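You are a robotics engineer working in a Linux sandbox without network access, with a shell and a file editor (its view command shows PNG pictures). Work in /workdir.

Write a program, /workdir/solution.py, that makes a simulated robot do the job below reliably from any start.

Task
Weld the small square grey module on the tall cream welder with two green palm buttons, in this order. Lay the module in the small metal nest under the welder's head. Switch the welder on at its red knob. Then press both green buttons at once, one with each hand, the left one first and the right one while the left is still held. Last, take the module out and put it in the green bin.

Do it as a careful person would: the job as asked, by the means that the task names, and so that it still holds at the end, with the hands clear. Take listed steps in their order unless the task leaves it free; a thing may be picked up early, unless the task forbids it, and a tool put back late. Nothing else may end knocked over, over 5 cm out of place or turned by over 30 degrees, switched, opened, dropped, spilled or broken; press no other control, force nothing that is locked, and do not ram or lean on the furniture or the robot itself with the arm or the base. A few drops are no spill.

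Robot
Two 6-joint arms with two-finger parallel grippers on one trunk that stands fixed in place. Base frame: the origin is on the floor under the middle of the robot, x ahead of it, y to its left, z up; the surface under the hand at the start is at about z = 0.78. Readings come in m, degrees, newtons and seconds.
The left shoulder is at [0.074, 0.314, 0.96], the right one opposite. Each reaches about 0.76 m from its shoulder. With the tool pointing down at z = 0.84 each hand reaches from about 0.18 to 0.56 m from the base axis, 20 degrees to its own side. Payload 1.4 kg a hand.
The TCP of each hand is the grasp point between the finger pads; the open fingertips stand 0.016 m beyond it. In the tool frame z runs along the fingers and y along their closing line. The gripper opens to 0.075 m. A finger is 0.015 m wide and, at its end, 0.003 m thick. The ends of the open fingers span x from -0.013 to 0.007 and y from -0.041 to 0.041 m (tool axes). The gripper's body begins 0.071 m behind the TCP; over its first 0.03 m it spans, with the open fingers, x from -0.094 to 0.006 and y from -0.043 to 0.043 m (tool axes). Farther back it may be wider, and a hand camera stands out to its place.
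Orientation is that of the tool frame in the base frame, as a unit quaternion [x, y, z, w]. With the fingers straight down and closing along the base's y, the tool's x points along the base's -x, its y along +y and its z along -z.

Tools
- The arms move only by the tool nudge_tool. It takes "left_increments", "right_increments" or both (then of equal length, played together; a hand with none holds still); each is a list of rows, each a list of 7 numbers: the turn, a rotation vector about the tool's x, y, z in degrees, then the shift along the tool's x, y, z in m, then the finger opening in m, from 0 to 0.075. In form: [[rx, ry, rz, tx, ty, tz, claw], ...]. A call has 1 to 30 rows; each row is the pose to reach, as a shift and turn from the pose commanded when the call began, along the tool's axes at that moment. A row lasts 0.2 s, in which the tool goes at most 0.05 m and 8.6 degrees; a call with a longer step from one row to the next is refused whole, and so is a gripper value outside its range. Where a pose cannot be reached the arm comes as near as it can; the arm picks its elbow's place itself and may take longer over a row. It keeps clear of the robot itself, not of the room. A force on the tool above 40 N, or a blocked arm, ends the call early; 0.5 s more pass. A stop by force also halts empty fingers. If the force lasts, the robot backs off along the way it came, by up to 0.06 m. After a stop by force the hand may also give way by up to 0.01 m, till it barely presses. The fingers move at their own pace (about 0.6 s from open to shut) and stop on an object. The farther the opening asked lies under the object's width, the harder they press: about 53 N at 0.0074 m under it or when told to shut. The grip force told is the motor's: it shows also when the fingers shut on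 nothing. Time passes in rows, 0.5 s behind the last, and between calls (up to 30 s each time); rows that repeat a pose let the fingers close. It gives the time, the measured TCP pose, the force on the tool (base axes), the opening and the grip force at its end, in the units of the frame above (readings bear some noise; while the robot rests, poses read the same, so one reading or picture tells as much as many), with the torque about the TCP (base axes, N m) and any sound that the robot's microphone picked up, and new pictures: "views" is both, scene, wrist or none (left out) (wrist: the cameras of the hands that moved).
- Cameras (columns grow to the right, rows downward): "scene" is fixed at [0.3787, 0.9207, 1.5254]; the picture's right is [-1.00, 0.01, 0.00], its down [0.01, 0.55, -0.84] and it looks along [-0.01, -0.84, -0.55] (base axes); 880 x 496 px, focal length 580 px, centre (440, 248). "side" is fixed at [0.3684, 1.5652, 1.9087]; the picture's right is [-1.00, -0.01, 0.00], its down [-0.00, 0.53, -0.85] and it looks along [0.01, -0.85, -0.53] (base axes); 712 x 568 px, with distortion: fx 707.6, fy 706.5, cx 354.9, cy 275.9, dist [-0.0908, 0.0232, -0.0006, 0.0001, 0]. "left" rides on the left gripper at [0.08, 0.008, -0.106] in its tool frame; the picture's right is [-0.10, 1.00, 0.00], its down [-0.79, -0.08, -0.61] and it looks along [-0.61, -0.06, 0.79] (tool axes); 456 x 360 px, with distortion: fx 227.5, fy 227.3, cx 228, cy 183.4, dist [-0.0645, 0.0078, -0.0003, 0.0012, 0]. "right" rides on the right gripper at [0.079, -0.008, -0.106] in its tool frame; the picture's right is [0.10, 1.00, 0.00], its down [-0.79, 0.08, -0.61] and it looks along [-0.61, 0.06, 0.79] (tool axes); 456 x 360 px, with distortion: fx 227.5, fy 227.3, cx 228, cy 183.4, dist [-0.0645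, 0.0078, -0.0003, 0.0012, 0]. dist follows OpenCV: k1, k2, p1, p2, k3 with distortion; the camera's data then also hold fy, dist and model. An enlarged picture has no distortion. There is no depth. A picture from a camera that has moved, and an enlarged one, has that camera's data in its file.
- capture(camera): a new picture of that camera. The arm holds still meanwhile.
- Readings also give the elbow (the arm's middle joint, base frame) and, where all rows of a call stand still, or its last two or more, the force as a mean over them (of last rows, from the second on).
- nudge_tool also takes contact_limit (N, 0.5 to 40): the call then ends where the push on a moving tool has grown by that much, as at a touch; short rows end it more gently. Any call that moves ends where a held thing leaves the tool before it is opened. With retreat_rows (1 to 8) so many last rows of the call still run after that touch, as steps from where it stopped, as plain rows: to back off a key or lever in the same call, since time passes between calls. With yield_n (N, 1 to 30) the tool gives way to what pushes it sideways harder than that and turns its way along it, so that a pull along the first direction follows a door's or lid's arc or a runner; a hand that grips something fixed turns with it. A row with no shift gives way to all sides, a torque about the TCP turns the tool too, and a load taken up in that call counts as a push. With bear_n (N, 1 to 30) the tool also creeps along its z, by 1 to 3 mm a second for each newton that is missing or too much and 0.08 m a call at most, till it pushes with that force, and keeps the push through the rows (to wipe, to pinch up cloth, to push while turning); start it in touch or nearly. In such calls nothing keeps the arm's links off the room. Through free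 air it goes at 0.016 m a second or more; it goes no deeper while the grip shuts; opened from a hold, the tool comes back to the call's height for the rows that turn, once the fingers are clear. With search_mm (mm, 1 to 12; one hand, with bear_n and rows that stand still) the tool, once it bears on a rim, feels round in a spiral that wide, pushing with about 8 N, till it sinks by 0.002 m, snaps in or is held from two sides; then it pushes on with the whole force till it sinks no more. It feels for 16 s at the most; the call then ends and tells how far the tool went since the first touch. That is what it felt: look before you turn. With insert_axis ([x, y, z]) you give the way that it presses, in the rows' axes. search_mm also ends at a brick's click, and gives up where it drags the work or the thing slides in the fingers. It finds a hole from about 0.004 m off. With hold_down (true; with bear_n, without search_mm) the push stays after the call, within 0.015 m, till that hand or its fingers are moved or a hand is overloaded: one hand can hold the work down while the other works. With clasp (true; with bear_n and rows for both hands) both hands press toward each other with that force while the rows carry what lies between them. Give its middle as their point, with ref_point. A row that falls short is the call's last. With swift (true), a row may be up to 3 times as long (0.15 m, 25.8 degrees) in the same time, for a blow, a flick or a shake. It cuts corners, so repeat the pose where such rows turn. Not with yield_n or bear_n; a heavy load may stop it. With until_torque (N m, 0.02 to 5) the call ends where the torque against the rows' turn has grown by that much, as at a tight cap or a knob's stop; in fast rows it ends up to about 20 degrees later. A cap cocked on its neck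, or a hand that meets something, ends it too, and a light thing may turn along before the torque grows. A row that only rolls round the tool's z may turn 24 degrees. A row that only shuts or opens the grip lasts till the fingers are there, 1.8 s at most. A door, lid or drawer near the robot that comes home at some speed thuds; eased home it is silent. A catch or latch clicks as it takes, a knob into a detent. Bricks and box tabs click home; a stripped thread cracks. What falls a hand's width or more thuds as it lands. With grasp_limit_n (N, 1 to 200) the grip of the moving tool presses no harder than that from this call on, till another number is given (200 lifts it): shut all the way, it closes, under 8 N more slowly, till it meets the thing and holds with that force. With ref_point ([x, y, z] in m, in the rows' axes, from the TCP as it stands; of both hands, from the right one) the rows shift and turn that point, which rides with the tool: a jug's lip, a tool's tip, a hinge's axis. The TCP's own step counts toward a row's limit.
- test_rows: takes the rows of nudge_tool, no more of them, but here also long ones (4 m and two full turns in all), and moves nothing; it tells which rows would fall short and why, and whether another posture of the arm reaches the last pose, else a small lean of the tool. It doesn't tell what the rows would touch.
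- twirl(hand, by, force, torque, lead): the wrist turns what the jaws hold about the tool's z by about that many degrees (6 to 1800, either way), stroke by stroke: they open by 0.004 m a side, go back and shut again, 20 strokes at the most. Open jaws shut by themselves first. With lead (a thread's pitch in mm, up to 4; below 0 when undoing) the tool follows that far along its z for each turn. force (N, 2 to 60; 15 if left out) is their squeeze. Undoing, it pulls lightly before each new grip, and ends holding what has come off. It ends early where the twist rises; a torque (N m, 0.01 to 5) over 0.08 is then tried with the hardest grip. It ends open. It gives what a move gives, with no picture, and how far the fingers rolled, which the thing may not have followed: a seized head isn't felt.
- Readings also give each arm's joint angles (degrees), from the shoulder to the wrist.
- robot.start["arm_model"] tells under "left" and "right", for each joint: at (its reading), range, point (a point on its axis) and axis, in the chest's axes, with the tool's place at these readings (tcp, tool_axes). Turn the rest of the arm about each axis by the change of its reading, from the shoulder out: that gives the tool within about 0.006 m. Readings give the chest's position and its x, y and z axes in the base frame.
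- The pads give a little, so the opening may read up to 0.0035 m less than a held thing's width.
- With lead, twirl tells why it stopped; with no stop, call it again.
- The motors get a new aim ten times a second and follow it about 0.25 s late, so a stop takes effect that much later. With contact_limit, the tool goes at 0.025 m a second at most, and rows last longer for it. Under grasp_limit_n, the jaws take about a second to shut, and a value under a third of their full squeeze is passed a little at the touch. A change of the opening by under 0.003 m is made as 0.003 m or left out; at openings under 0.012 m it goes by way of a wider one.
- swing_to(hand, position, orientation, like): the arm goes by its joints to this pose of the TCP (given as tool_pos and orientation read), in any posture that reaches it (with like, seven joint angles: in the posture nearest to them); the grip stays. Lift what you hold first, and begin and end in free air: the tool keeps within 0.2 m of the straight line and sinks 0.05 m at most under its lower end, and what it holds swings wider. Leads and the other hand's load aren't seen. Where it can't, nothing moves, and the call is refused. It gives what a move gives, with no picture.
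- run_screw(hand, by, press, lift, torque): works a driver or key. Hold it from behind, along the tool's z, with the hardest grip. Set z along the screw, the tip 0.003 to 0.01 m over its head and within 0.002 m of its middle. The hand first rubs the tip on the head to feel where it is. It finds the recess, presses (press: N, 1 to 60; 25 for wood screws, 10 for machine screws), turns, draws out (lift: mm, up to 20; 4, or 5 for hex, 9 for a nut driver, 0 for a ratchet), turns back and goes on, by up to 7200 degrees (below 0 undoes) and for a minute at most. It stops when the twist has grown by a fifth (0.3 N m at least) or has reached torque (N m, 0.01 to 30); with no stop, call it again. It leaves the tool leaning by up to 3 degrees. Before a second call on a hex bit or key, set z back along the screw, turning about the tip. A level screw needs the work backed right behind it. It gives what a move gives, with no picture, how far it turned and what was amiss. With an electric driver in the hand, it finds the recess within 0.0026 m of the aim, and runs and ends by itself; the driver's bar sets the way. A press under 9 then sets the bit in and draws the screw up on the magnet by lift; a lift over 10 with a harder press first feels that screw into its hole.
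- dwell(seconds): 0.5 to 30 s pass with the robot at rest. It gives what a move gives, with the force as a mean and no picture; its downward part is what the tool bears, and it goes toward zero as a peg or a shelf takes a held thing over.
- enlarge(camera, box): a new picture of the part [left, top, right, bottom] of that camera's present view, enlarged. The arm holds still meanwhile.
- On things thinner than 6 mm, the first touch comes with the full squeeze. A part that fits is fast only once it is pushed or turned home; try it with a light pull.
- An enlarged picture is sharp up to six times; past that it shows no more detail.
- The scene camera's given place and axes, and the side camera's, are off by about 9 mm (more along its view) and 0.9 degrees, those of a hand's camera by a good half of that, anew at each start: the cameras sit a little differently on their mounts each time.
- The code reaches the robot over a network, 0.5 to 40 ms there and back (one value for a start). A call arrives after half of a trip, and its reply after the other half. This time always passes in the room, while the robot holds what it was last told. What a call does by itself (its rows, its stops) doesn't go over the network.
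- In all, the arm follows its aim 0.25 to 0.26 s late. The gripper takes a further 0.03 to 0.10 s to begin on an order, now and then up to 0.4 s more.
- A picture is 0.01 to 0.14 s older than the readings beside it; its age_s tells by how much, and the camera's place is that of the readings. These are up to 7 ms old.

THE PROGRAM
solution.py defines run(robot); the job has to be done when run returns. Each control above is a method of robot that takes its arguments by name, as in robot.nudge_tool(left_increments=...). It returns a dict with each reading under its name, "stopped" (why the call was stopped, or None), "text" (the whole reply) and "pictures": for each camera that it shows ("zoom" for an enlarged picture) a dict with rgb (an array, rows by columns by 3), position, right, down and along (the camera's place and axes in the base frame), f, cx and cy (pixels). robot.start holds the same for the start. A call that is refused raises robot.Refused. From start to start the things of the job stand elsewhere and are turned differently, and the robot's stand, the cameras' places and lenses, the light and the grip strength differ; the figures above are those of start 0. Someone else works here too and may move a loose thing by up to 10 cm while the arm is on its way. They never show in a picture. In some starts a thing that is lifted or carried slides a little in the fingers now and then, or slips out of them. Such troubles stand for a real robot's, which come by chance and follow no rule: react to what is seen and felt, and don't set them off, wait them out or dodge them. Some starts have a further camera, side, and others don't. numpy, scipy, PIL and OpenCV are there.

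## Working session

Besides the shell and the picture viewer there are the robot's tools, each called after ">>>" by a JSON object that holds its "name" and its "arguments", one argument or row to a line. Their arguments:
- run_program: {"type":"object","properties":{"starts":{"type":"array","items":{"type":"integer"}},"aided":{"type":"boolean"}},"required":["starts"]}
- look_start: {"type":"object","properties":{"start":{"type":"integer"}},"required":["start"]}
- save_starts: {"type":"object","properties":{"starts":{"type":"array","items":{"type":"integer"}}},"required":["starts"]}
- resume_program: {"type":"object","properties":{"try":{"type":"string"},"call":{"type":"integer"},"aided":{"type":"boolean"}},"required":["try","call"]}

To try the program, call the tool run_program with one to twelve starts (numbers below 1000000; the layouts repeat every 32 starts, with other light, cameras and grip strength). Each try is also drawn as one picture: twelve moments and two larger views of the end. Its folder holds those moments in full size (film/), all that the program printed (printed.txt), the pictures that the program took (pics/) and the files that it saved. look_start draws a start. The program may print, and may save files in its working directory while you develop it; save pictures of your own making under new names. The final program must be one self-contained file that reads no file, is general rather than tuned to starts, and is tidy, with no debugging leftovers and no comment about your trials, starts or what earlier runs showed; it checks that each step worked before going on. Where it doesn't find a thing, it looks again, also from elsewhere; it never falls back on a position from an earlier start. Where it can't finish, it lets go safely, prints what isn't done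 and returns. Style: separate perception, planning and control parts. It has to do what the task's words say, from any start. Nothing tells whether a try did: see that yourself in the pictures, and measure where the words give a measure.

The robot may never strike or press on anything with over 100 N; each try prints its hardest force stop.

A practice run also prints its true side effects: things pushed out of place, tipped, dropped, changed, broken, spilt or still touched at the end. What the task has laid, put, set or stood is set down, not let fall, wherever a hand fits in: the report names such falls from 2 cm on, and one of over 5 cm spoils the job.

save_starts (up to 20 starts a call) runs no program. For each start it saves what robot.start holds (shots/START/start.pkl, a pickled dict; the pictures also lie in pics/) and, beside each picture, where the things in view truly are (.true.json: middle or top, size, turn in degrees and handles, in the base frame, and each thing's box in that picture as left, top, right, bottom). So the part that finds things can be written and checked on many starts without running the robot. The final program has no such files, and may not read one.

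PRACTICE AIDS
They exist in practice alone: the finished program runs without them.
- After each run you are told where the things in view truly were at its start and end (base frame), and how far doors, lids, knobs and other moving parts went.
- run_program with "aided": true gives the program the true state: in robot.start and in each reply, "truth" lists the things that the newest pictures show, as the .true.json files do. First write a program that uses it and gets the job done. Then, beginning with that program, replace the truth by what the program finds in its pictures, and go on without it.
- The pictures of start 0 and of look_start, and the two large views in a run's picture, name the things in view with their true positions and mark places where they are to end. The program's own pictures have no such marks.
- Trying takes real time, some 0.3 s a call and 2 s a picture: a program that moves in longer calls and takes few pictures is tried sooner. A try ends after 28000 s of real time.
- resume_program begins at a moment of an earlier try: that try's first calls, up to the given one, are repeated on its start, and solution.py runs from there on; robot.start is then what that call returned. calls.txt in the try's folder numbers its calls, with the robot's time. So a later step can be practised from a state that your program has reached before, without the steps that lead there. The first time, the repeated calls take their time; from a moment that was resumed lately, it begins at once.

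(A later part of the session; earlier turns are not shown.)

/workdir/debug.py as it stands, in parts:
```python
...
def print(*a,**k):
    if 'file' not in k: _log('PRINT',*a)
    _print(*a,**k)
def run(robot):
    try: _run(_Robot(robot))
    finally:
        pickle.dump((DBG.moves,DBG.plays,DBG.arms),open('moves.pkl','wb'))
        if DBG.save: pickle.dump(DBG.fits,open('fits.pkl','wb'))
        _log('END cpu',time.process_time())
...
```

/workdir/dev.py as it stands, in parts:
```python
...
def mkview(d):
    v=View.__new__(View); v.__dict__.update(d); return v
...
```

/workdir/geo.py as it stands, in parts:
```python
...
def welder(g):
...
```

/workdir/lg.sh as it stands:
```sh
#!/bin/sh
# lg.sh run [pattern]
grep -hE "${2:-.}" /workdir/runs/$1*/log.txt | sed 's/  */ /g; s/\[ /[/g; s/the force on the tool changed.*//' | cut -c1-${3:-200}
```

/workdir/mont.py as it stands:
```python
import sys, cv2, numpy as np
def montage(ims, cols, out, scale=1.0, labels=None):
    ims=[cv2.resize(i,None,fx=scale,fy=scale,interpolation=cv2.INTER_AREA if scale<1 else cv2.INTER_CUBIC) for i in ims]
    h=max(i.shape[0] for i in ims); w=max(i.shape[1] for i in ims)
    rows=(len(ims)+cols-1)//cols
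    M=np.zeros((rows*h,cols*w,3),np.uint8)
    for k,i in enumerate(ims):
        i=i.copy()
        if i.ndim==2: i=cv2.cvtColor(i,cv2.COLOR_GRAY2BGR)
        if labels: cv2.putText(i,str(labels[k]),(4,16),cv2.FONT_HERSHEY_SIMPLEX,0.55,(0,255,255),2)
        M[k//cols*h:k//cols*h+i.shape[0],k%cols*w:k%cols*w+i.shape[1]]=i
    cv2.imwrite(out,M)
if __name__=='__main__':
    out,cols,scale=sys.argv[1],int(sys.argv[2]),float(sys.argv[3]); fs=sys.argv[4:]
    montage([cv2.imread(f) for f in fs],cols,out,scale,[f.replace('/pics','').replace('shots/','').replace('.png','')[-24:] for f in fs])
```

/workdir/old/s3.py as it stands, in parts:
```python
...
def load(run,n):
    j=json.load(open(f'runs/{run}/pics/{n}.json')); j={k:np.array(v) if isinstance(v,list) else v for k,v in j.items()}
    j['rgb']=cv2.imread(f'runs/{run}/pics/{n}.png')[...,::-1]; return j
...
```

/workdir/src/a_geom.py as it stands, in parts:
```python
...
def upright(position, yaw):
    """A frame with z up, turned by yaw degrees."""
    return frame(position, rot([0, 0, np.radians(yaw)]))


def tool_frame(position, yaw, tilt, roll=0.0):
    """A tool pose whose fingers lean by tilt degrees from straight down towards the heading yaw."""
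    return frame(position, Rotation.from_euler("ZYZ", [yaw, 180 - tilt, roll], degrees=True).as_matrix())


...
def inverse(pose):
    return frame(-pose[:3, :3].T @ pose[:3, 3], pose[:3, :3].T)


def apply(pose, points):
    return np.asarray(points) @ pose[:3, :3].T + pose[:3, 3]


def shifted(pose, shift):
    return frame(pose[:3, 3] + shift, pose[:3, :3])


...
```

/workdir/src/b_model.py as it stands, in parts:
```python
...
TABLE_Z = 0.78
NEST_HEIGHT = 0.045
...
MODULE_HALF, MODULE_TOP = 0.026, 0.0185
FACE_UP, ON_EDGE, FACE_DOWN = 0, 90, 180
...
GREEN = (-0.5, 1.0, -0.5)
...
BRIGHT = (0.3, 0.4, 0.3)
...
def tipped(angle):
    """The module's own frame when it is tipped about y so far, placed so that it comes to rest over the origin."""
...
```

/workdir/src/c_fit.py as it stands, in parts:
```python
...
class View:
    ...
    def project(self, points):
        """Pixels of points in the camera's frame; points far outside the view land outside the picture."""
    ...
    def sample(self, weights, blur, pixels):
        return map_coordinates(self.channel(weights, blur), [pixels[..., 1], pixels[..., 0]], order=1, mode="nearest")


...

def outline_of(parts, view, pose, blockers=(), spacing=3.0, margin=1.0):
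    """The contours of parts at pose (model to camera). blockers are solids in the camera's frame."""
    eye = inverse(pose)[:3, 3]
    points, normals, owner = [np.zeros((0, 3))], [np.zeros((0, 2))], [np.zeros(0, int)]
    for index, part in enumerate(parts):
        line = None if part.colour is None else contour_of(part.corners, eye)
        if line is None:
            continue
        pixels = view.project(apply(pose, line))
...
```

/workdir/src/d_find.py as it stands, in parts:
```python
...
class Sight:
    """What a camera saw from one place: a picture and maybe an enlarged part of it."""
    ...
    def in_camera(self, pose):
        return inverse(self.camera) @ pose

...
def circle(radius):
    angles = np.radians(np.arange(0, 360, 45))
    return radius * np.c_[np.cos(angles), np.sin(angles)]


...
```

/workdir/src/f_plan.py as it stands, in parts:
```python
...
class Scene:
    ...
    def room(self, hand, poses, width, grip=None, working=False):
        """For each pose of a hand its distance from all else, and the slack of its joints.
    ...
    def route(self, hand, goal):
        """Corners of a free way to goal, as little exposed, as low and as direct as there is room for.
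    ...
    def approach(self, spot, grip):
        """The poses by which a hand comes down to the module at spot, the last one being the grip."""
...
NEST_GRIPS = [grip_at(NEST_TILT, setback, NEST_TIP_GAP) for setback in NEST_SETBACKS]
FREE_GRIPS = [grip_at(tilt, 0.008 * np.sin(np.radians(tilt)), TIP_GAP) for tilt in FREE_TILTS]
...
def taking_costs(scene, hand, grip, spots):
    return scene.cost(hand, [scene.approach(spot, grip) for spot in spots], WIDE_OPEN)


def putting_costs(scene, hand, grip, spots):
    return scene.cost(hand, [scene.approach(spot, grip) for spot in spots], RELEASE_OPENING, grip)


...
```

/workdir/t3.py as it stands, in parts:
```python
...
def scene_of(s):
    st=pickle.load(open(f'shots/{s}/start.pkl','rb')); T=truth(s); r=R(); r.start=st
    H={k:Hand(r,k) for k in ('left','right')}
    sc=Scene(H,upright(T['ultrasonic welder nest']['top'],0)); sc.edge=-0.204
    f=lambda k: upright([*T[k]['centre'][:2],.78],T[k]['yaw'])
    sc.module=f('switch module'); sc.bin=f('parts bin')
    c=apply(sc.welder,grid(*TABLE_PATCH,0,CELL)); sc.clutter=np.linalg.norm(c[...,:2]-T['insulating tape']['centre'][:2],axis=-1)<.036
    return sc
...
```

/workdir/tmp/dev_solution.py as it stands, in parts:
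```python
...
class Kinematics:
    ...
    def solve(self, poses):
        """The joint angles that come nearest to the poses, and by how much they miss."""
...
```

```bash
cd /workdir && ./lg.sh 034_start0 'PRINT|PLAN|STOPPED|fit_face|fit_over' 190 | head -48
```

```text
[28 34] f7 fit_face_up sup 0.89 n 99 at [-40.5 226.8 -44.3] 14.3 tilt 0.3 err [2.5 -0.2 0.7] -0.7 true [-43. 227. -45.] 15.0 tilt 0
[28 34] f8 fit_face_up sup 0.60 n 58 at [-61.5 132.5 -45.2] -6.6 tilt 0.1 err [-18.5 -94.5 -0.2] -21.6 true [-43. 227. -45.] 15.0 tilt 0
[35 45] f12 fit_face_up sup 0.94 n 498 at [-41.1 227.2 -44.1] 14.8 tilt 0.5 err [1.9 0.2 0.9] -0.2 true [-43. 227. -45.] 15.0 tilt 0
[35 45] PLAN left tilt 25 yaw -75 -> [-133. 120. -45.] -0 cost 0.6 edge -0.21799999999999997 room 44.0 24.0
[39 52] f14 fit_face_up sup 0.88 n 572 at [-42.6 233.7 -49.2] 14.4 tilt 3.7 err [0.4 6.7 -4.2] -0.6 true [-43. 227. -45.] 15.0 tilt 0
[58 77] f16 fit_face_up sup 0.97 n 500 at [-133.2 122.1 -43.7] 0.5 tilt 0.6 err [1.8 -0.9 1.3] -0.5 true [-135. 123. -45.] 1.0 tilt 0
[58 77] PRINT putting [0. 0. 0. 0. 0. 0. 0. 0. 0.]
[62 80] f18 fit_face_up sup 0.86 n 539 at [-135.2 122.6 -43.9] 1.1 tilt 0.2 err [-0.2 -0.4 1.1] 0.1 true [-135. 123. -45.] 1.0 tilt 0
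[72 93] STOPPED stopped in row 4 (left hand): the held thing left the tool; the commanded pose is now the measured one
[72 93] PRINT Beginning the step again: the module slipped out of the fingers.
[96 124] f26 fit_face_up sup 0.93 n 111 at [-134.7 120.3 -43.5] 0.4 tilt 0.7 err [2.3 0.3 1.5] -0.6 true [-137. 120. -45.] 1.0 tilt 0
[96 124] f27 fit_face_up sup 0.50 n 120 at [-244.5 84. -44.7] -0.2 tilt 0.0 err [-107.5 -36. 0.3] -1.2 true [-137. 120. -45.] 1.0 tilt 0
[96 124] f28 fit_face_up sup 0.93 n 111 at [-134.8 120.3 -43.3] 0.4 tilt 0.7 err [2.2 0.3 1.7] -0.6 true [-137. 120. -45.] 1.0 tilt 0
[96 124] f29 fit_face_up sup 0.38 n 122 at [-244.3 -89.2 -45. ] -0.4 tilt 0.1 err [-107.3 -209.2 -0. ] -1.4 true [-137. 120. -45.] 1.0 tilt 0
[96 124] f30 fit_face_up sup 0.00 n 0 at [146. -22. -15.] 0.0 tilt 0.0 err [283. -142. 30.] -1.0 true [-137. 120. -45.] 1.0 tilt 0
[103 134] f33 fit_face_up sup 0.96 n 505 at [-134.4 119.9 -44.1] 0.3 tilt 0.7 err [2.6 -0.1 0.9] -0.7 true [-137. 120. -45.] 1.0 tilt 0
[103 134] PLAN right tilt 67 yaw 0 -> [0. 0. 0.] -0 cost 2.2 edge -0.21799999999999997 room 27.5 9.299999999999999
[104 139] PRINT Trying again: the module isn't where it was.
[110 147] f36 fit_face_up sup 0.92 n 111 at [-134.2 120.2 -43.8] 0.9 tilt 0.7 err [2.8 0.2 1.2] -0.1 true [-137. 120. -45.] 1.0 tilt 0
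[110 147] f37 fit_face_up sup 0.43 n 122 at [-244.7 82.1 -44.8] -0.7 tilt 0.1 err [-107.7 -37.9 0.2] -1.7 true [-137. 120. -45.] 1.0 tilt 0
[110 147] f38 fit_face_up sup 0.91 n 111 at [-134.4 120.2 -43.6] 0.8 tilt 0.7 err [2.6 0.2 1.4] -0.2 true [-137. 120. -45.] 1.0 tilt 0
[110 147] f39 fit_face_up sup 0.30 n 122 at [-246.7 -86.8 -45.4] 25.9 tilt 0.1 err [-109.7 -206.8 -0.4] 24.9 true [-137. 120. -45.] 1.0 tilt 0
[110 147] f40 fit_face_up sup 0.00 n 0 at [118. -14. -15.] 0.0 tilt 0.0 err [255. -134. 30.] -1.0 true [-137. 120. -45.] 1.0 tilt 0
[114 154] f42 fit_face_up sup 0.95 n 505 at [-134.3 120.6 -44.2] 0.3 tilt 0.8 err [2.7 0.6 0.8] -0.7 true [-137. 120. -45.] 1.0 tilt 0
[114 154] PLAN right tilt 67 yaw 0 -> [0. 0. 0.] -0 cost 2.2 edge -0.21799999999999997 room 27.5 9.299999999999999
[115 159] PRINT Trying again: the module isn't where it was.
[121 167] f45 fit_face_up sup 0.95 n 111 at [-134.3 120.4 -43.5] 0.9 tilt 0.7 err [2.7 0.4 1.5] -0.1 true [-137. 120. -45.] 1.0 tilt 0
[121 167] f46 fit_face_up sup 0.66 n 38 at [-61.2 -133.9 -45.6] -0.2 tilt 0.1 err [75.8 -253.9 -0.6] -1.2 true [-137. 120. -45.] 1.0 tilt 0
[121 167] f47 fit_face_up sup 0.95 n 111 at [-134.4 120.4 -43.4] 0.8 tilt 0.7 err [2.6 0.4 1.6] -0.2 true [-137. 120. -45.] 1.0 tilt 0
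[121 167] f48 fit_face_up sup 0.53 n 58 at [-60. -308.7 -41. ] 5.8 tilt 0.1 err [77. -428.7 4. ] 4.8 true [-137. 120. -45.] 1.0 tilt 0
[121 167] f49 fit_face_up sup 0.00 n 0 at [146. -22. -15.] 0.0 tilt 0.0 err [283. -142. 30.] -1.0 true [-137. 120. -45.] 1.0 tilt 0
[125 174] f51 fit_face_up sup 0.97 n 505 at [-134.5 120.3 -44.3] 0.3 tilt 0.8 err [2.5 0.3 0.7] -0.7 true [-137. 120. -45.] 1.0 tilt 0
[125 174] PLAN right tilt 67 yaw 0 -> [0. 0. 0.] -0 cost 2.2 edge -0.21799999999999997 room 27.5 9.299999999999999
[126 179] PRINT Trying again: the module isn't where it was.
[132 186] f54 fit_face_up sup 0.92 n 111 at [-134.3 120.1 -43.5] 0.5 tilt 0.7 err [2.7 0.1 1.5] -0.5 true [-137. 120. -45.] 1.0 tilt 0
[132 186] f55 fit_face_up sup 0.67 n 39 at [-61.4 -134. -45.6] -0.6 tilt 0.0 err [75.6 -254. -0.6] -1.6 true [-137. 120. -45.] 1.0 tilt 0
[132 186] f56 fit_face_up sup 0.92 n 111 at [-134.5 120.1 -43.4] 0.5 tilt 0.6 err [2.5 0.1 1.6] -0.5 true [-137. 120. -45.] 1.0 tilt 0
[132 186] f57 fit_face_up sup 0.55 n 60 at [-61. -306.6 -40. ] 7.0 tilt 0.1 err [76. -426.6 5. ] 6.0 true [-137. 120. -45.] 1.0 tilt 0
[132 186] f58 fit_face_up sup 0.00 n 0 at [126. -16. -15.] 0.0 tilt 0.0 err [263. -136. 30.] -1.0 true [-137. 120. -45.] 1.0 tilt 0
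[136 193] f60 fit_face_up sup 0.97 n 505 at [-134.4 120.5 -44.3] 0.3 tilt 0.9 err [2.6 0.5 0.7] -0.7 true [-137. 120. -45.] 1.0 tilt 0
[136 193] PLAN right tilt 67 yaw 0 -> [0. 0. 0.] -0 cost 2.2 edge -0.21799999999999997 room 27.5 9.299999999999999
[137 198] PRINT Trying again: the module isn't where it was.
[144 207] f63 fit_face_up sup 0.94 n 111 at [-134. 120.2 -43.7] 0.5 tilt 0.7 err [3. 0.2 1.3] -0.5 true [-137. 120. -45.] 1.0 tilt 0
[144 207] f64 fit_face_up sup 0.50 n 122 at [-244.5 83.3 -45. ] -0.8 tilt 0.0 err [-107.5 -36.7 0. ] -1.8 true [-137. 120. -45.] 1.0 tilt 0
[144 207] f65 fit_face_up sup 0.94 n 111 at [-134.1 120.3 -43.5] 0.5 tilt 0.7 err [2.9 0.3 1.5] -0.5 true [-137. 120. -45.] 1.0 tilt 0
[144 207] f66 fit_face_up sup 0.53 n 60 at [-60.5 -307.5 -40.8] 7.9 tilt 0.0 err [76.5 -427.5 4.2] 6.9 true [-137. 120. -45.] 1.0 tilt 0
[144 207] f67 fit_face_up sup 0.00 n 0 at [120. -14. -15.] 0.0 tilt 0.0 err [257. -134. 30.] -1.0 true [-137. 120. -45.] 1.0 tilt 0
[148 214] f69 fit_face_up sup 0.96 n 505 at [-134.3 120.6 -44.2] 0.3 tilt 0.8 err [2.7 0.6 0.8] -0.7 true [-137. 120. -45.] 1.0 tilt 0
```

```bash
cd /workdir && cat > t48.py <<'E'
from t3 import *
scene=scene_of(0); scene.module=scene.welder@upright((-0.134,0.12,-NEST_HEIGHT),0.3)
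for h in scene.hands.values(): h.read=h.aim=tool_frame([0.3, 0.4 * h.outward, TABLE_Z + 0.22], 0, 15)
for h in scene.hands.values():
    for g in NEST_GRIPS[:2]:
        print(h.side,taking_costs(scene,h,g,[scene.module]),putting_costs(scene,h,g,[scene.welder]))
    pose=scene.approach(scene.module,FREE_GRIPS[-1])[0]
    for p in (pose,shifted(pose,[-0.02,0,0.03]),scene.approach(scene.module,NEST_GRIPS[0])[0]):
        print('  ',scene.room(h,[p],0.075),scene.route(h,p) is not None, np.degrees(h.arm.solve([p])[0]).round())
E
python3 t48.py; for s in 3 21 24; do echo == $s; ./lg.sh 034_start$s 'PRINT|PLAN|STOPPED' 170; done
```

```text
left [0.] [1.1346]
left [0.] [0.5929]
   (array([0.0253]), array([0.5137])) True [[ 16.  14. 142. -26. 103.  10.]]
   (array([0.0537]), array([0.4799])) True [[ 17.   4. 144. -18. 103.  11.]]
   (array([0.0275]), array([0.2733])) True [[ 18.  19. 155. -59. 107.   8.]]
right [0.0006] [1.1346]
right [0.] [0.5929]
   (array([0.]), array([-1.])) False [[ 61.  89.  15.  59. 133.  46.]]
   (array([0.]), array([-1.])) False [[ 63.  85.  15.  63. 134.  48.]]
   (array([0.0275]), array([0.2045])) True [[ 65.  73.  40.  22. 146.  40.]]
== 3
[35 42] PRINT putting [0.4 0. inf 0.6 0. inf 0.2 0. inf]
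[63 82] PRINT stance found 90 -143 wanted -142
[70 96] PLAN righting stance 90->0 left tilt 20 yaw -142 -> [-102.4 0. -37. ] -0 tilt 40 cost 0.8
[108 154] PLAN left tilt 67 yaw -3 -> [0. 0. 0.] -0 cost 2.1 edge -0.21799999999999997 room 27.5 9.299999999999999
[123 171] STOPPED stopped in row 4 (left hand): the held thing left the tool; the commanded pose is now the measured one
[123 171] PRINT Trying again: the module slipped out of the fingers.
[133 185] PLAN left tilt 67 yaw 3 -> [0. 0. 0.] -0 cost 2.2 edge -0.21799999999999997 room 27.5 9.299999999999999
[141 193] PRINT Trying again: the module isn't where it was.
[151 206] PLAN left tilt 67 yaw 3 -> [0. 0. 0.] -0 cost 2.1 edge -0.21799999999999997 room 27.5 9.299999999999999
[186 244] PRINT Done: lay the module in the nest.
== 21
[35 43] PRINT putting [0. inf 0. 0. 0.3 0. 0.4 inf 0. ]
[63 85] PRINT stance found 90 111 wanted -128
[125 222] PLAN righting NONE stance 180
[125 222] PRINT Beginning the step again: the module couldn't be brought there.
[178 328] PLAN righting stance 90->0 left tilt 25 yaw 52 -> [-138.3 169.8 -37. ] 80 tilt 35 cost 1.6
[217 393] PLAN left tilt 67 yaw -9 -> [0. 0. 0.] -0 cost 2.3 edge -0.20599999999999996 room 27.5 9.299999999999999
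[249 431] PRINT Done: lay the module in the nest.
== 24
[37 54] PLAN left tilt 25 yaw -72 -> [-133. 120. -45.] -0 cost 0.6 edge -0.20799999999999996 room 38.0 24.0
[62 87] PRINT putting [0.4 inf 0. 0.3 3. 0. 1.6 inf 0. ]
[110 189] PRINT stance found 90 -99 wanted -98
[118 207] PLAN righting stance 90->0 left tilt 10 yaw 82 -> [-127.3 128. -38.5] -80 tilt 55 cost 2.0
[146 254] PLAN righting stance 180->0 left tilt 67 yaw 7 -> [-117.9 146.1 -13.4] -120 tilt 51 cost 6.1
[188 314] PLAN left tilt 67 yaw -26 -> [0. 0. 0.] -0 cost 2.2 edge -0.20799999999999996 room 27.5 9.299999999999999
[196 322] PRINT Trying again: the module isn't where it was.
[206 335] PLAN left tilt 67 yaw -28 -> [0. 0. 0.] -0 cost 2.2 edge -0.20799999999999996 room 27.5 9.299999999999999
[221 355] STOPPED stopped in row 7 (left hand): the held thing left the tool; the commanded pose is now the measured one
[221 355] PRINT Trying again: the module slipped out of the fingers.
[231 368] PLAN left tilt 67 yaw 22 -> [0. 0. 0.] -0 cost 2.1 edge -0.20799999999999996 room 27.5 9.299999999999999
[263 405] PRINT Done: lay the module in the nest.
```

```bash
cd /workdir && ./lg.sh 034_start3 'fit_' 170 | awk -F'[][ ]' '$2>=133 && $2<=141'; echo; ./lg.sh 034_start24 'fit_' 170 | awk -F'[][ ]' '$2>=188 && $2<=196 || $2>=111 && $2<=124'; echo; ./lg.sh 034_start21 'fit_over' 150 | awk -F'[][ ]' '$2>=60 && $2<=72' | head -30
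```

```text
[133 185] f73 fit_welder sup 0.77 n 157 [-0.4 -0.3 -1.7 0. 0.1 -0.1]
[133 185] f74 fit_face_up sup 0.95 n 512 at [-140.9 -2.7 -43.8] 2.9 tilt 1.0 err [1.1 0.3 1.2] -0.1 true [-142. -3. -45.] 3.0 tilt 0
[137 190] f75 fit_welder sup 0.82 n 340 [-1.6 2.4 2.2 0.3 -0. 0.2]
[137 190] f76 fit_face_up sup 0.34 n 516 at [-129.1 -1. -45.2] 3.3 tilt 0.9 err [-2.1 51. -0.2] -0.7 true [-127. -52. -45.] 4.0 tilt 0
[137 190] f77 fit_overturned sup 0.34 n 482 at [-149.9 -3.6 -34.6] 0.0 tilt 2.4 err [-22.9 48.4 10.4] -4.0 true [-127. -52. -45.] 4.0 tilt 0
[137 190] f78 fit_overturned sup 0.24 n 525 at [-139.6 -3.1 -48.9] -5.2 tilt 0.6 err [-12.6 48.9 -3.9] -9.2 true [-127. -52. -45.] 4.0 tilt 0
[141 193] f79 fit_welder sup 0.80 n 278 [1.1 1. 0.4 0.1 0.1 0. ]
[141 193] f80 fit_face_up sup 0.23 n 544 at [-143. -2.8 -48.8] -1.0 tilt 2.7 err [-16. 49.2 -3.8] -5.0 true [-127. -52. -45.] 4.0 tilt 0
[141 193] f81 fit_overturned sup 0.43 n 437 at [-132.5 5.4 -34.6] 3.2 tilt 3.4 err [-5.5 57.4 10.4] -0.8 true [-127. -52. -45.] 4.0 tilt 0
[141 193] f82 fit_overturned sup 0.23 n 366 at [-159.7 -4.6 -49.2] -0.9 tilt 0.2 err [-32.7 47.4 -4.2] -4.9 true [-127. -52. -45.] 4.0 tilt 0

[114 203] f105 fit_welder sup 0.68 n 191 [-0.2 0.2 -0.5 -0. 0.1 0.1]
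[118 207] f106 fit_welder sup 0.63 n 108 [1.1 2.1 -0.9 0.1 0.2 0.2]
[118 207] f107 fit_face_up sup 0.23 n 478 at [-129.4 224.8 -46.1] -11.4 tilt 0.3 err [5.6 15.8 -1.1] -3.4 true [-135. 209. -45.] -8.0 tilt 90
[118 207] f108 fit_overturned sup 0.27 n 396 at [-129.2 224.8 -46.3] -11.4 tilt 0.4 err [5.8 15.8 -1.3] -3.4 true [-135. 209. -45.] -8.0 tilt 90
[118 207] f109 fit_overturned sup 0.78 n 391 at [-141.3 210.6 -42.5] -8.3 tilt 0.8 err [-6.3 1.6 2.5] -0.3 true [-135. 209. -45.] -8.0 tilt 90
[122 219] f110 fit_welder sup 0.90 n 81 [-6. 1. -2.5 0.3 0.2 -0.4]
[122 219] f111 fit_face_up sup 0.29 n 542 at [-135.7 200.5 -46.1] -8.9 tilt 0.5 err [-0.7 -8.5 -1.1] -0.9 true [-135. 209. -45.] -8.0 tilt 90
[122 219] f112 fit_overturned sup 0.20 n 443 at [-150.5 202. -45.3] -9.1 tilt 0.2 err [-15.5 -7. -0.3] -1.1 true [-135. 209. -45.] -8.0 tilt 90
[122 219] f113 fit_overturned sup 0.78 n 427 at [-135.1 208. -44.6] -8.1 tilt 0.9 err [-0.1 -1. 0.4] -0.1 true [-135. 209. -45.] -8.0 tilt 90
[188 314] f147 fit_welder sup 0.50 n 101 [-0.3 0.6 -2.3 -0.1 0.3 0.1]
[188 314] f148 fit_face_up sup 0.92 n 495 at [-137.8 113. -45.5] -25.9 tilt 0.5 err [1.2 1. -0.5] 0.1 true [-139. 112. -45.] -26.0 tilt 0
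[192 319] f149 fit_welder sup 0.70 n 301 [0.5 0.7 3.6 -0.8 -0.3 -0.2]
[192 319] f150 fit_face_up sup 0.36 n 527 at [-151.6 114.5 -40.9] -31.1 tilt 1.0 err [-0.6 30.5 4.1] -3.1 true [-151. 84. -45.] -28.0 tilt 0
[192 319] f151 fit_overturned sup 0.43 n 450 at [-152.3 110.7 -41.2] -34.1 tilt 1.0 err [-1.3 26.7 3.8] -6.1 true [-151. 84. -45.] -28.0 tilt 0
[192 319] f152 fit_overturned sup 0.18 n 337 at [-128.3 109.2 -48.7] -36.7 tilt 0.6 err [22.7 25.2 -3.7] -8.7 true [-151. 84. -45.] -28.0 tilt 0
[196 322] f153 fit_welder sup 0.67 n 189 [-1. -2.5 0.1 0.1 -0.2 -0.4]
[196 322] f154 fit_face_up sup 0.33 n 513 at [-136.4 102.8 -44.9] -28.4 tilt 0.9 err [14.6 18.8 0.1] -0.4 true [-151. 84. -45.] -28.0 tilt 0
[196 322] f155 fit_overturned sup 0.41 n 439 at [-155.2 107.7 -38.1] -29.5 tilt 1.5 err [-4.2 23.7 6.9] -1.5 true [-151. 84. -45.] -28.0 tilt 0
[196 322] f156 fit_overturned sup 0.29 n 282 at [-120.3 111.5 -41.7] -21.0 tilt 0.6 err [30.7 27.5 3.3] 7.0 true [-151. 84. -45.] -28.0 tilt 0

[63 85] f21 fit_overturned sup 0.35 n 54 at [-92.5 87.7 -44.4] 25.5 tilt 0.1 err [42.5 -12.3 0.6] -26.5 true [-135. 100. -45.] -38.0 tilt 90
[63 85] f22 fit_overturned sup 0.62 n 86 at [-133. 99.4 -45.6] -35.1 tilt 0.1 err [2. -0.6 -0.6] 2.9 true [-135. 100. -45.] -38.0 tilt 90
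[63 85] f23 fit_overturned sup 0.84 n 32 at [-92.7 -337.4 -42.2] 28.7 tilt 0.1 err [42.3 -437.4 2.8] -23.3 true [-135. 100. -45.] -38.0 tilt 90
[63 85] f24 fit_overturned sup 0.83 n 75 at [-99.7 -325.5 -42.4] 20.6 tilt 0.1 err [35.3 -425.5 2.6] -31.4 true [-135. 100. -45.] -38.0 tilt 90
[63 85] f25 fit_overturned sup 0.77 n 26 at [-40.4 -310. -42.3] 30.3 tilt 0.1 err [94.6 -410. 2.7] -21.7 true [-135. 100. -45.] -38.0 tilt 90
[63 85] f26 fit_overturned sup 0.78 n 68 at [-48.1 -296.8 -42.1] 30.1 tilt 0.1 err [86.9 -396.8 2.9] -21.9 true [-135. 100. -45.] -38.0 tilt 90
[63 85] f27 fit_overturned sup 0.00 n 0 at [144. -24. -15.] -0.0 tilt 0.0 err [279. -124. 30.] 38.0 true [-135. 100. -45.] -38.0 tilt 90
[63 85] f28 fit_overturned sup 0.00 n 0 at [144. -24. -15.] -0.0 tilt 0.0 err [279. -124. 30.] 38.0 true [-135. 100. -45.] -38.0 tilt 90
[71 101] f32 fit_overturned sup 0.00 n 0 at [-97.3 -304.8 -52.2] 24.0 tilt 2.1 err [37.7 -404.8 -7.2] -28.0 true [-135. 100. -45.] -38.0 tilt 90
[71 101] f33 fit_overturned sup 0.50 n 103 at [-104.4 -335.6 -46.2] 28.2 tilt 0.2 err [30.6 -435.6 -1.2] -23.8 true [-135. 100. -45.] -38.0 tilt 90
```

```bash
cd /workdir && cat > t49.py <<'E'
from t3 import *
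rows=[]; ims=[]
for f in sorted(glob.glob('runs/03[34]*/fits.pkl')):
    F=pickle.load(open(f,'rb')); k=0
    logs={int(l.split('] f')[1].split()[0]):l for l in open(f.replace('fits.pkl','log.txt')) if '] f' in l and 'fit_overturned' in l}
    for d in F:
        if d['name']!='fit_overturned': continue
        k+=1; stance=ON_EDGE if k%2==0 else FACE_DOWN
        l=logs[d['n']].split(); sup=float(l[l.index('sup')+1]); n=int(l[l.index('n')+1])
        if sup<0.55 or n<45: continue
        sight=Sight([mkview(v) for v in d['views']],d['camera'],d['blockers']); W=d['scene']['welder']
        T=d['truth']['switch module']; N=np.array(d['truth']['ultrasonic welder nest']['top'])
        pose=d['fit']; err=np.linalg.norm((inverse(W)@pose)[:2,3]-(np.array(T['centre'])-N)[:2])
        own=pose
        if stance==ON_EDGE:
            pose=pose @ upright((0, 0, 0), 180 * ((inverse(pose) @ sight.camera)[0, 3] < 0)); own=pose@tipped(ON_EDGE)
        v=sight.views[0]; cam=(inverse(own)@sight.camera)[:3,3]-[0,0,MODULE_TOP]
        ring=v.project(apply(sight.in_camera(own),np.c_[circle(0.0195),np.full(8,MODULE_TOP)]))
        b=v.sample(BRIGHT,0.8,ring); g=v.sample(GREEN,0.8,ring)
        mid=v.sample(BRIGHT,0.8,v.project(apply(sight.in_camera(own),np.c_[circle(0.006),np.full(8,MODULE_TOP+0.001)])))
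        rows.append((err<0.015,f.split('/')[1][:3]+f.split('/')[1][9:],d['n'],stance,T['tilt'],sup,n,round(float(np.std(b)),2),round(float(np.median(g)),2),round(float(cam[2]/np.linalg.norm(cam)),2),round(float(np.percentile(mid,70)-np.median(b)),2)))
        if err<0.015 and T['tilt']==90 and stance==ON_EDGE: ims.append(f.replace('fits.pkl',f"f{d['n']:03d}_fit_overturned.jpg"))
for r in sorted(rows):
    if r[0] and r[4]==180 and r[3]==180 and r[2]%3: continue
    print(*r)
open('tmp/list.txt','w').write(' '.join(ims))
E
python3 t49.py; python3 mont.py tmp/o.jpg 3 0.6 $(cut -d' ' -f1-9 tmp/list.txt)
```

```text
False 03325 27 90 1 0.82 68 0.57 0.31 0.88 0.33
False 03325 42 180 1 0.58 99 0.23 0.01 0.61 0.02
False 03325 71 180 1 0.84 115 0.01 0.01 0.65 0.0
False 03325 76 180 1 0.83 400 0.01 0.01 0.57 0.02
False 03325 80 180 1 0.78 455 0.08 0.02 0.29 0.06
False 03325 87 90 180 0.55 65 0.38 0.11 0.73 0.3
False 03325 90 90 180 0.84 74 0.52 0.38 0.92 0.19
False 03325 301 180 1 0.98 81 0.03 0.02 0.63 0.02
False 03325 307 180 1 0.87 420 0.03 0.02 0.62 0.02
False 0333 20 90 180 0.57 105 0.5 0.08 0.72 0.24
False 03421 24 90 90 0.83 75 0.44 0.41 0.93 0.46
False 03421 26 90 90 0.78 68 0.49 0.36 0.93 0.45
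False 03421 44 180 90 0.61 49 0.36 0.05 0.55 0.36
False 03421 55 90 90 0.56 73 0.55 0.12 0.84 -0.47
False 03421 70 90 90 0.88 58 0.44 0.4 0.92 0.31
False 03421 72 90 90 0.83 52 0.44 0.34 0.91 0.49
False 03421 85 90 90 0.58 52 0.53 0.4 0.87 0.15
False 03421 94 180 90 0.78 51 0.18 0.01 0.4 0.09
False 03421 95 90 90 0.6 63 0.29 0.05 0.82 0.43
False 03421 112 90 90 0.78 81 0.42 0.41 0.89 0.77
False 03421 114 90 90 0.74 69 0.44 0.4 0.88 0.75
False 03421 119 180 90 0.59 49 0.3 0.07 0.45 0.52
False 03421 120 90 90 0.69 64 0.27 0.07 0.44 0.18
False 03421 126 180 90 0.72 53 0.19 0.01 0.4 0.12
False 03421 127 90 90 0.55 69 0.27 0.05 0.78 0.47
False 03421 154 90 90 0.8 50 0.43 0.4 0.92 0.34
False 03421 156 90 90 0.84 45 0.49 0.35 0.91 0.37
False 03421 175 90 90 0.62 64 0.18 0.67 0.52 -0.21
False 03421 178 180 90 0.75 52 0.13 0.01 0.41 0.09
False 03421 179 90 90 0.57 75 0.32 0.05 0.8 0.23
False 03421 207 90 90 0.74 53 0.29 0.05 0.81 0.4
False 03421 229 90 90 0.94 49 0.45 0.41 0.92 0.42
False 03421 231 90 90 0.8 46 0.46 0.35 0.91 0.46
False 03421 233 90 90 0.65 52 0.4 0.09 0.7 0.19
False 03421 240 90 90 0.56 94 0.28 0.07 0.64 0.21
False 03421 242 90 90 0.55 94 0.28 0.07 0.64 0.21
False 03421 246 90 90 0.55 53 0.46 0.36 0.88 0.05
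False 03421 259 180 90 0.62 73 0.15 0.04 0.49 -0.03
False 03421 261 180 90 0.71 45 0.12 0.35 0.48 0.07
False 03424 48 90 90 0.55 74 0.46 0.09 0.51 0.21
False 03424 60 90 90 0.6 83 0.35 0.08 0.83 0.44
False 03424 62 90 90 0.62 61 0.37 0.08 0.73 0.22
False 03424 68 90 90 0.58 64 0.19 0.05 0.92 0.42
False 03424 95 180 90 0.56 68 0.17 0.06 0.41 0.14
False 03424 99 180 90 0.64 64 0.19 0.06 0.41 -0.01
False 03424 128 180 139 0.76 419 0.01 0.01 0.36 0.01
False 0343 24 180 90 0.84 126 0.23 0.05 0.64 -0.01
False 0343 25 90 90 0.64 131 0.22 0.04 0.76 0.15
False 0343 47 180 0 0.56 419 0.46 -0.01 0.58 0.32
True 03325 117 180 180 0.81 404 0.01 0.01 0.57 0.01
True 0333 33 180 180 0.72 460 0.06 -0.01 0.26 0.06
True 0333 81 180 180 0.88 411 0.02 -0.01 0.55 -0.0
True 03421 22 90 90 0.62 86 0.17 0.08 0.21 0.4
True 03421 260 90 90 0.92 89 0.15 0.04 0.86 0.61
True 03421 271 90 90 0.81 401 0.16 0.09 0.27 0.45
True 03421 275 90 90 0.81 457 0.1 0.06 0.69 0.62
True 03424 80 90 90 0.57 118 0.09 0.05 0.42 0.01
True 03424 96 90 90 0.95 82 0.13 0.06 0.85 0.59
True 03424 100 90 90 0.95 80 0.13 0.06 0.85 0.6
True 03424 109 90 90 0.78 391 0.35 0.07 0.01 -0.04
True 03424 113 90 90 0.78 427 0.11 0.06 0.55 0.6
True 03424 120 180 139 0.81 389 0.01 0.01 0.49 0.0
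True 03424 124 180 139 0.59 441 0.04 0.01 0.21 0.03
True 0343 23 90 90 0.88 92 0.15 0.06 0.37 0.44
True 0343 36 90 90 0.93 416 0.14 0.07 0.43 0.54
True 0343 44 90 90 0.84 359 0.07 0.02 0.04 -0.14
```

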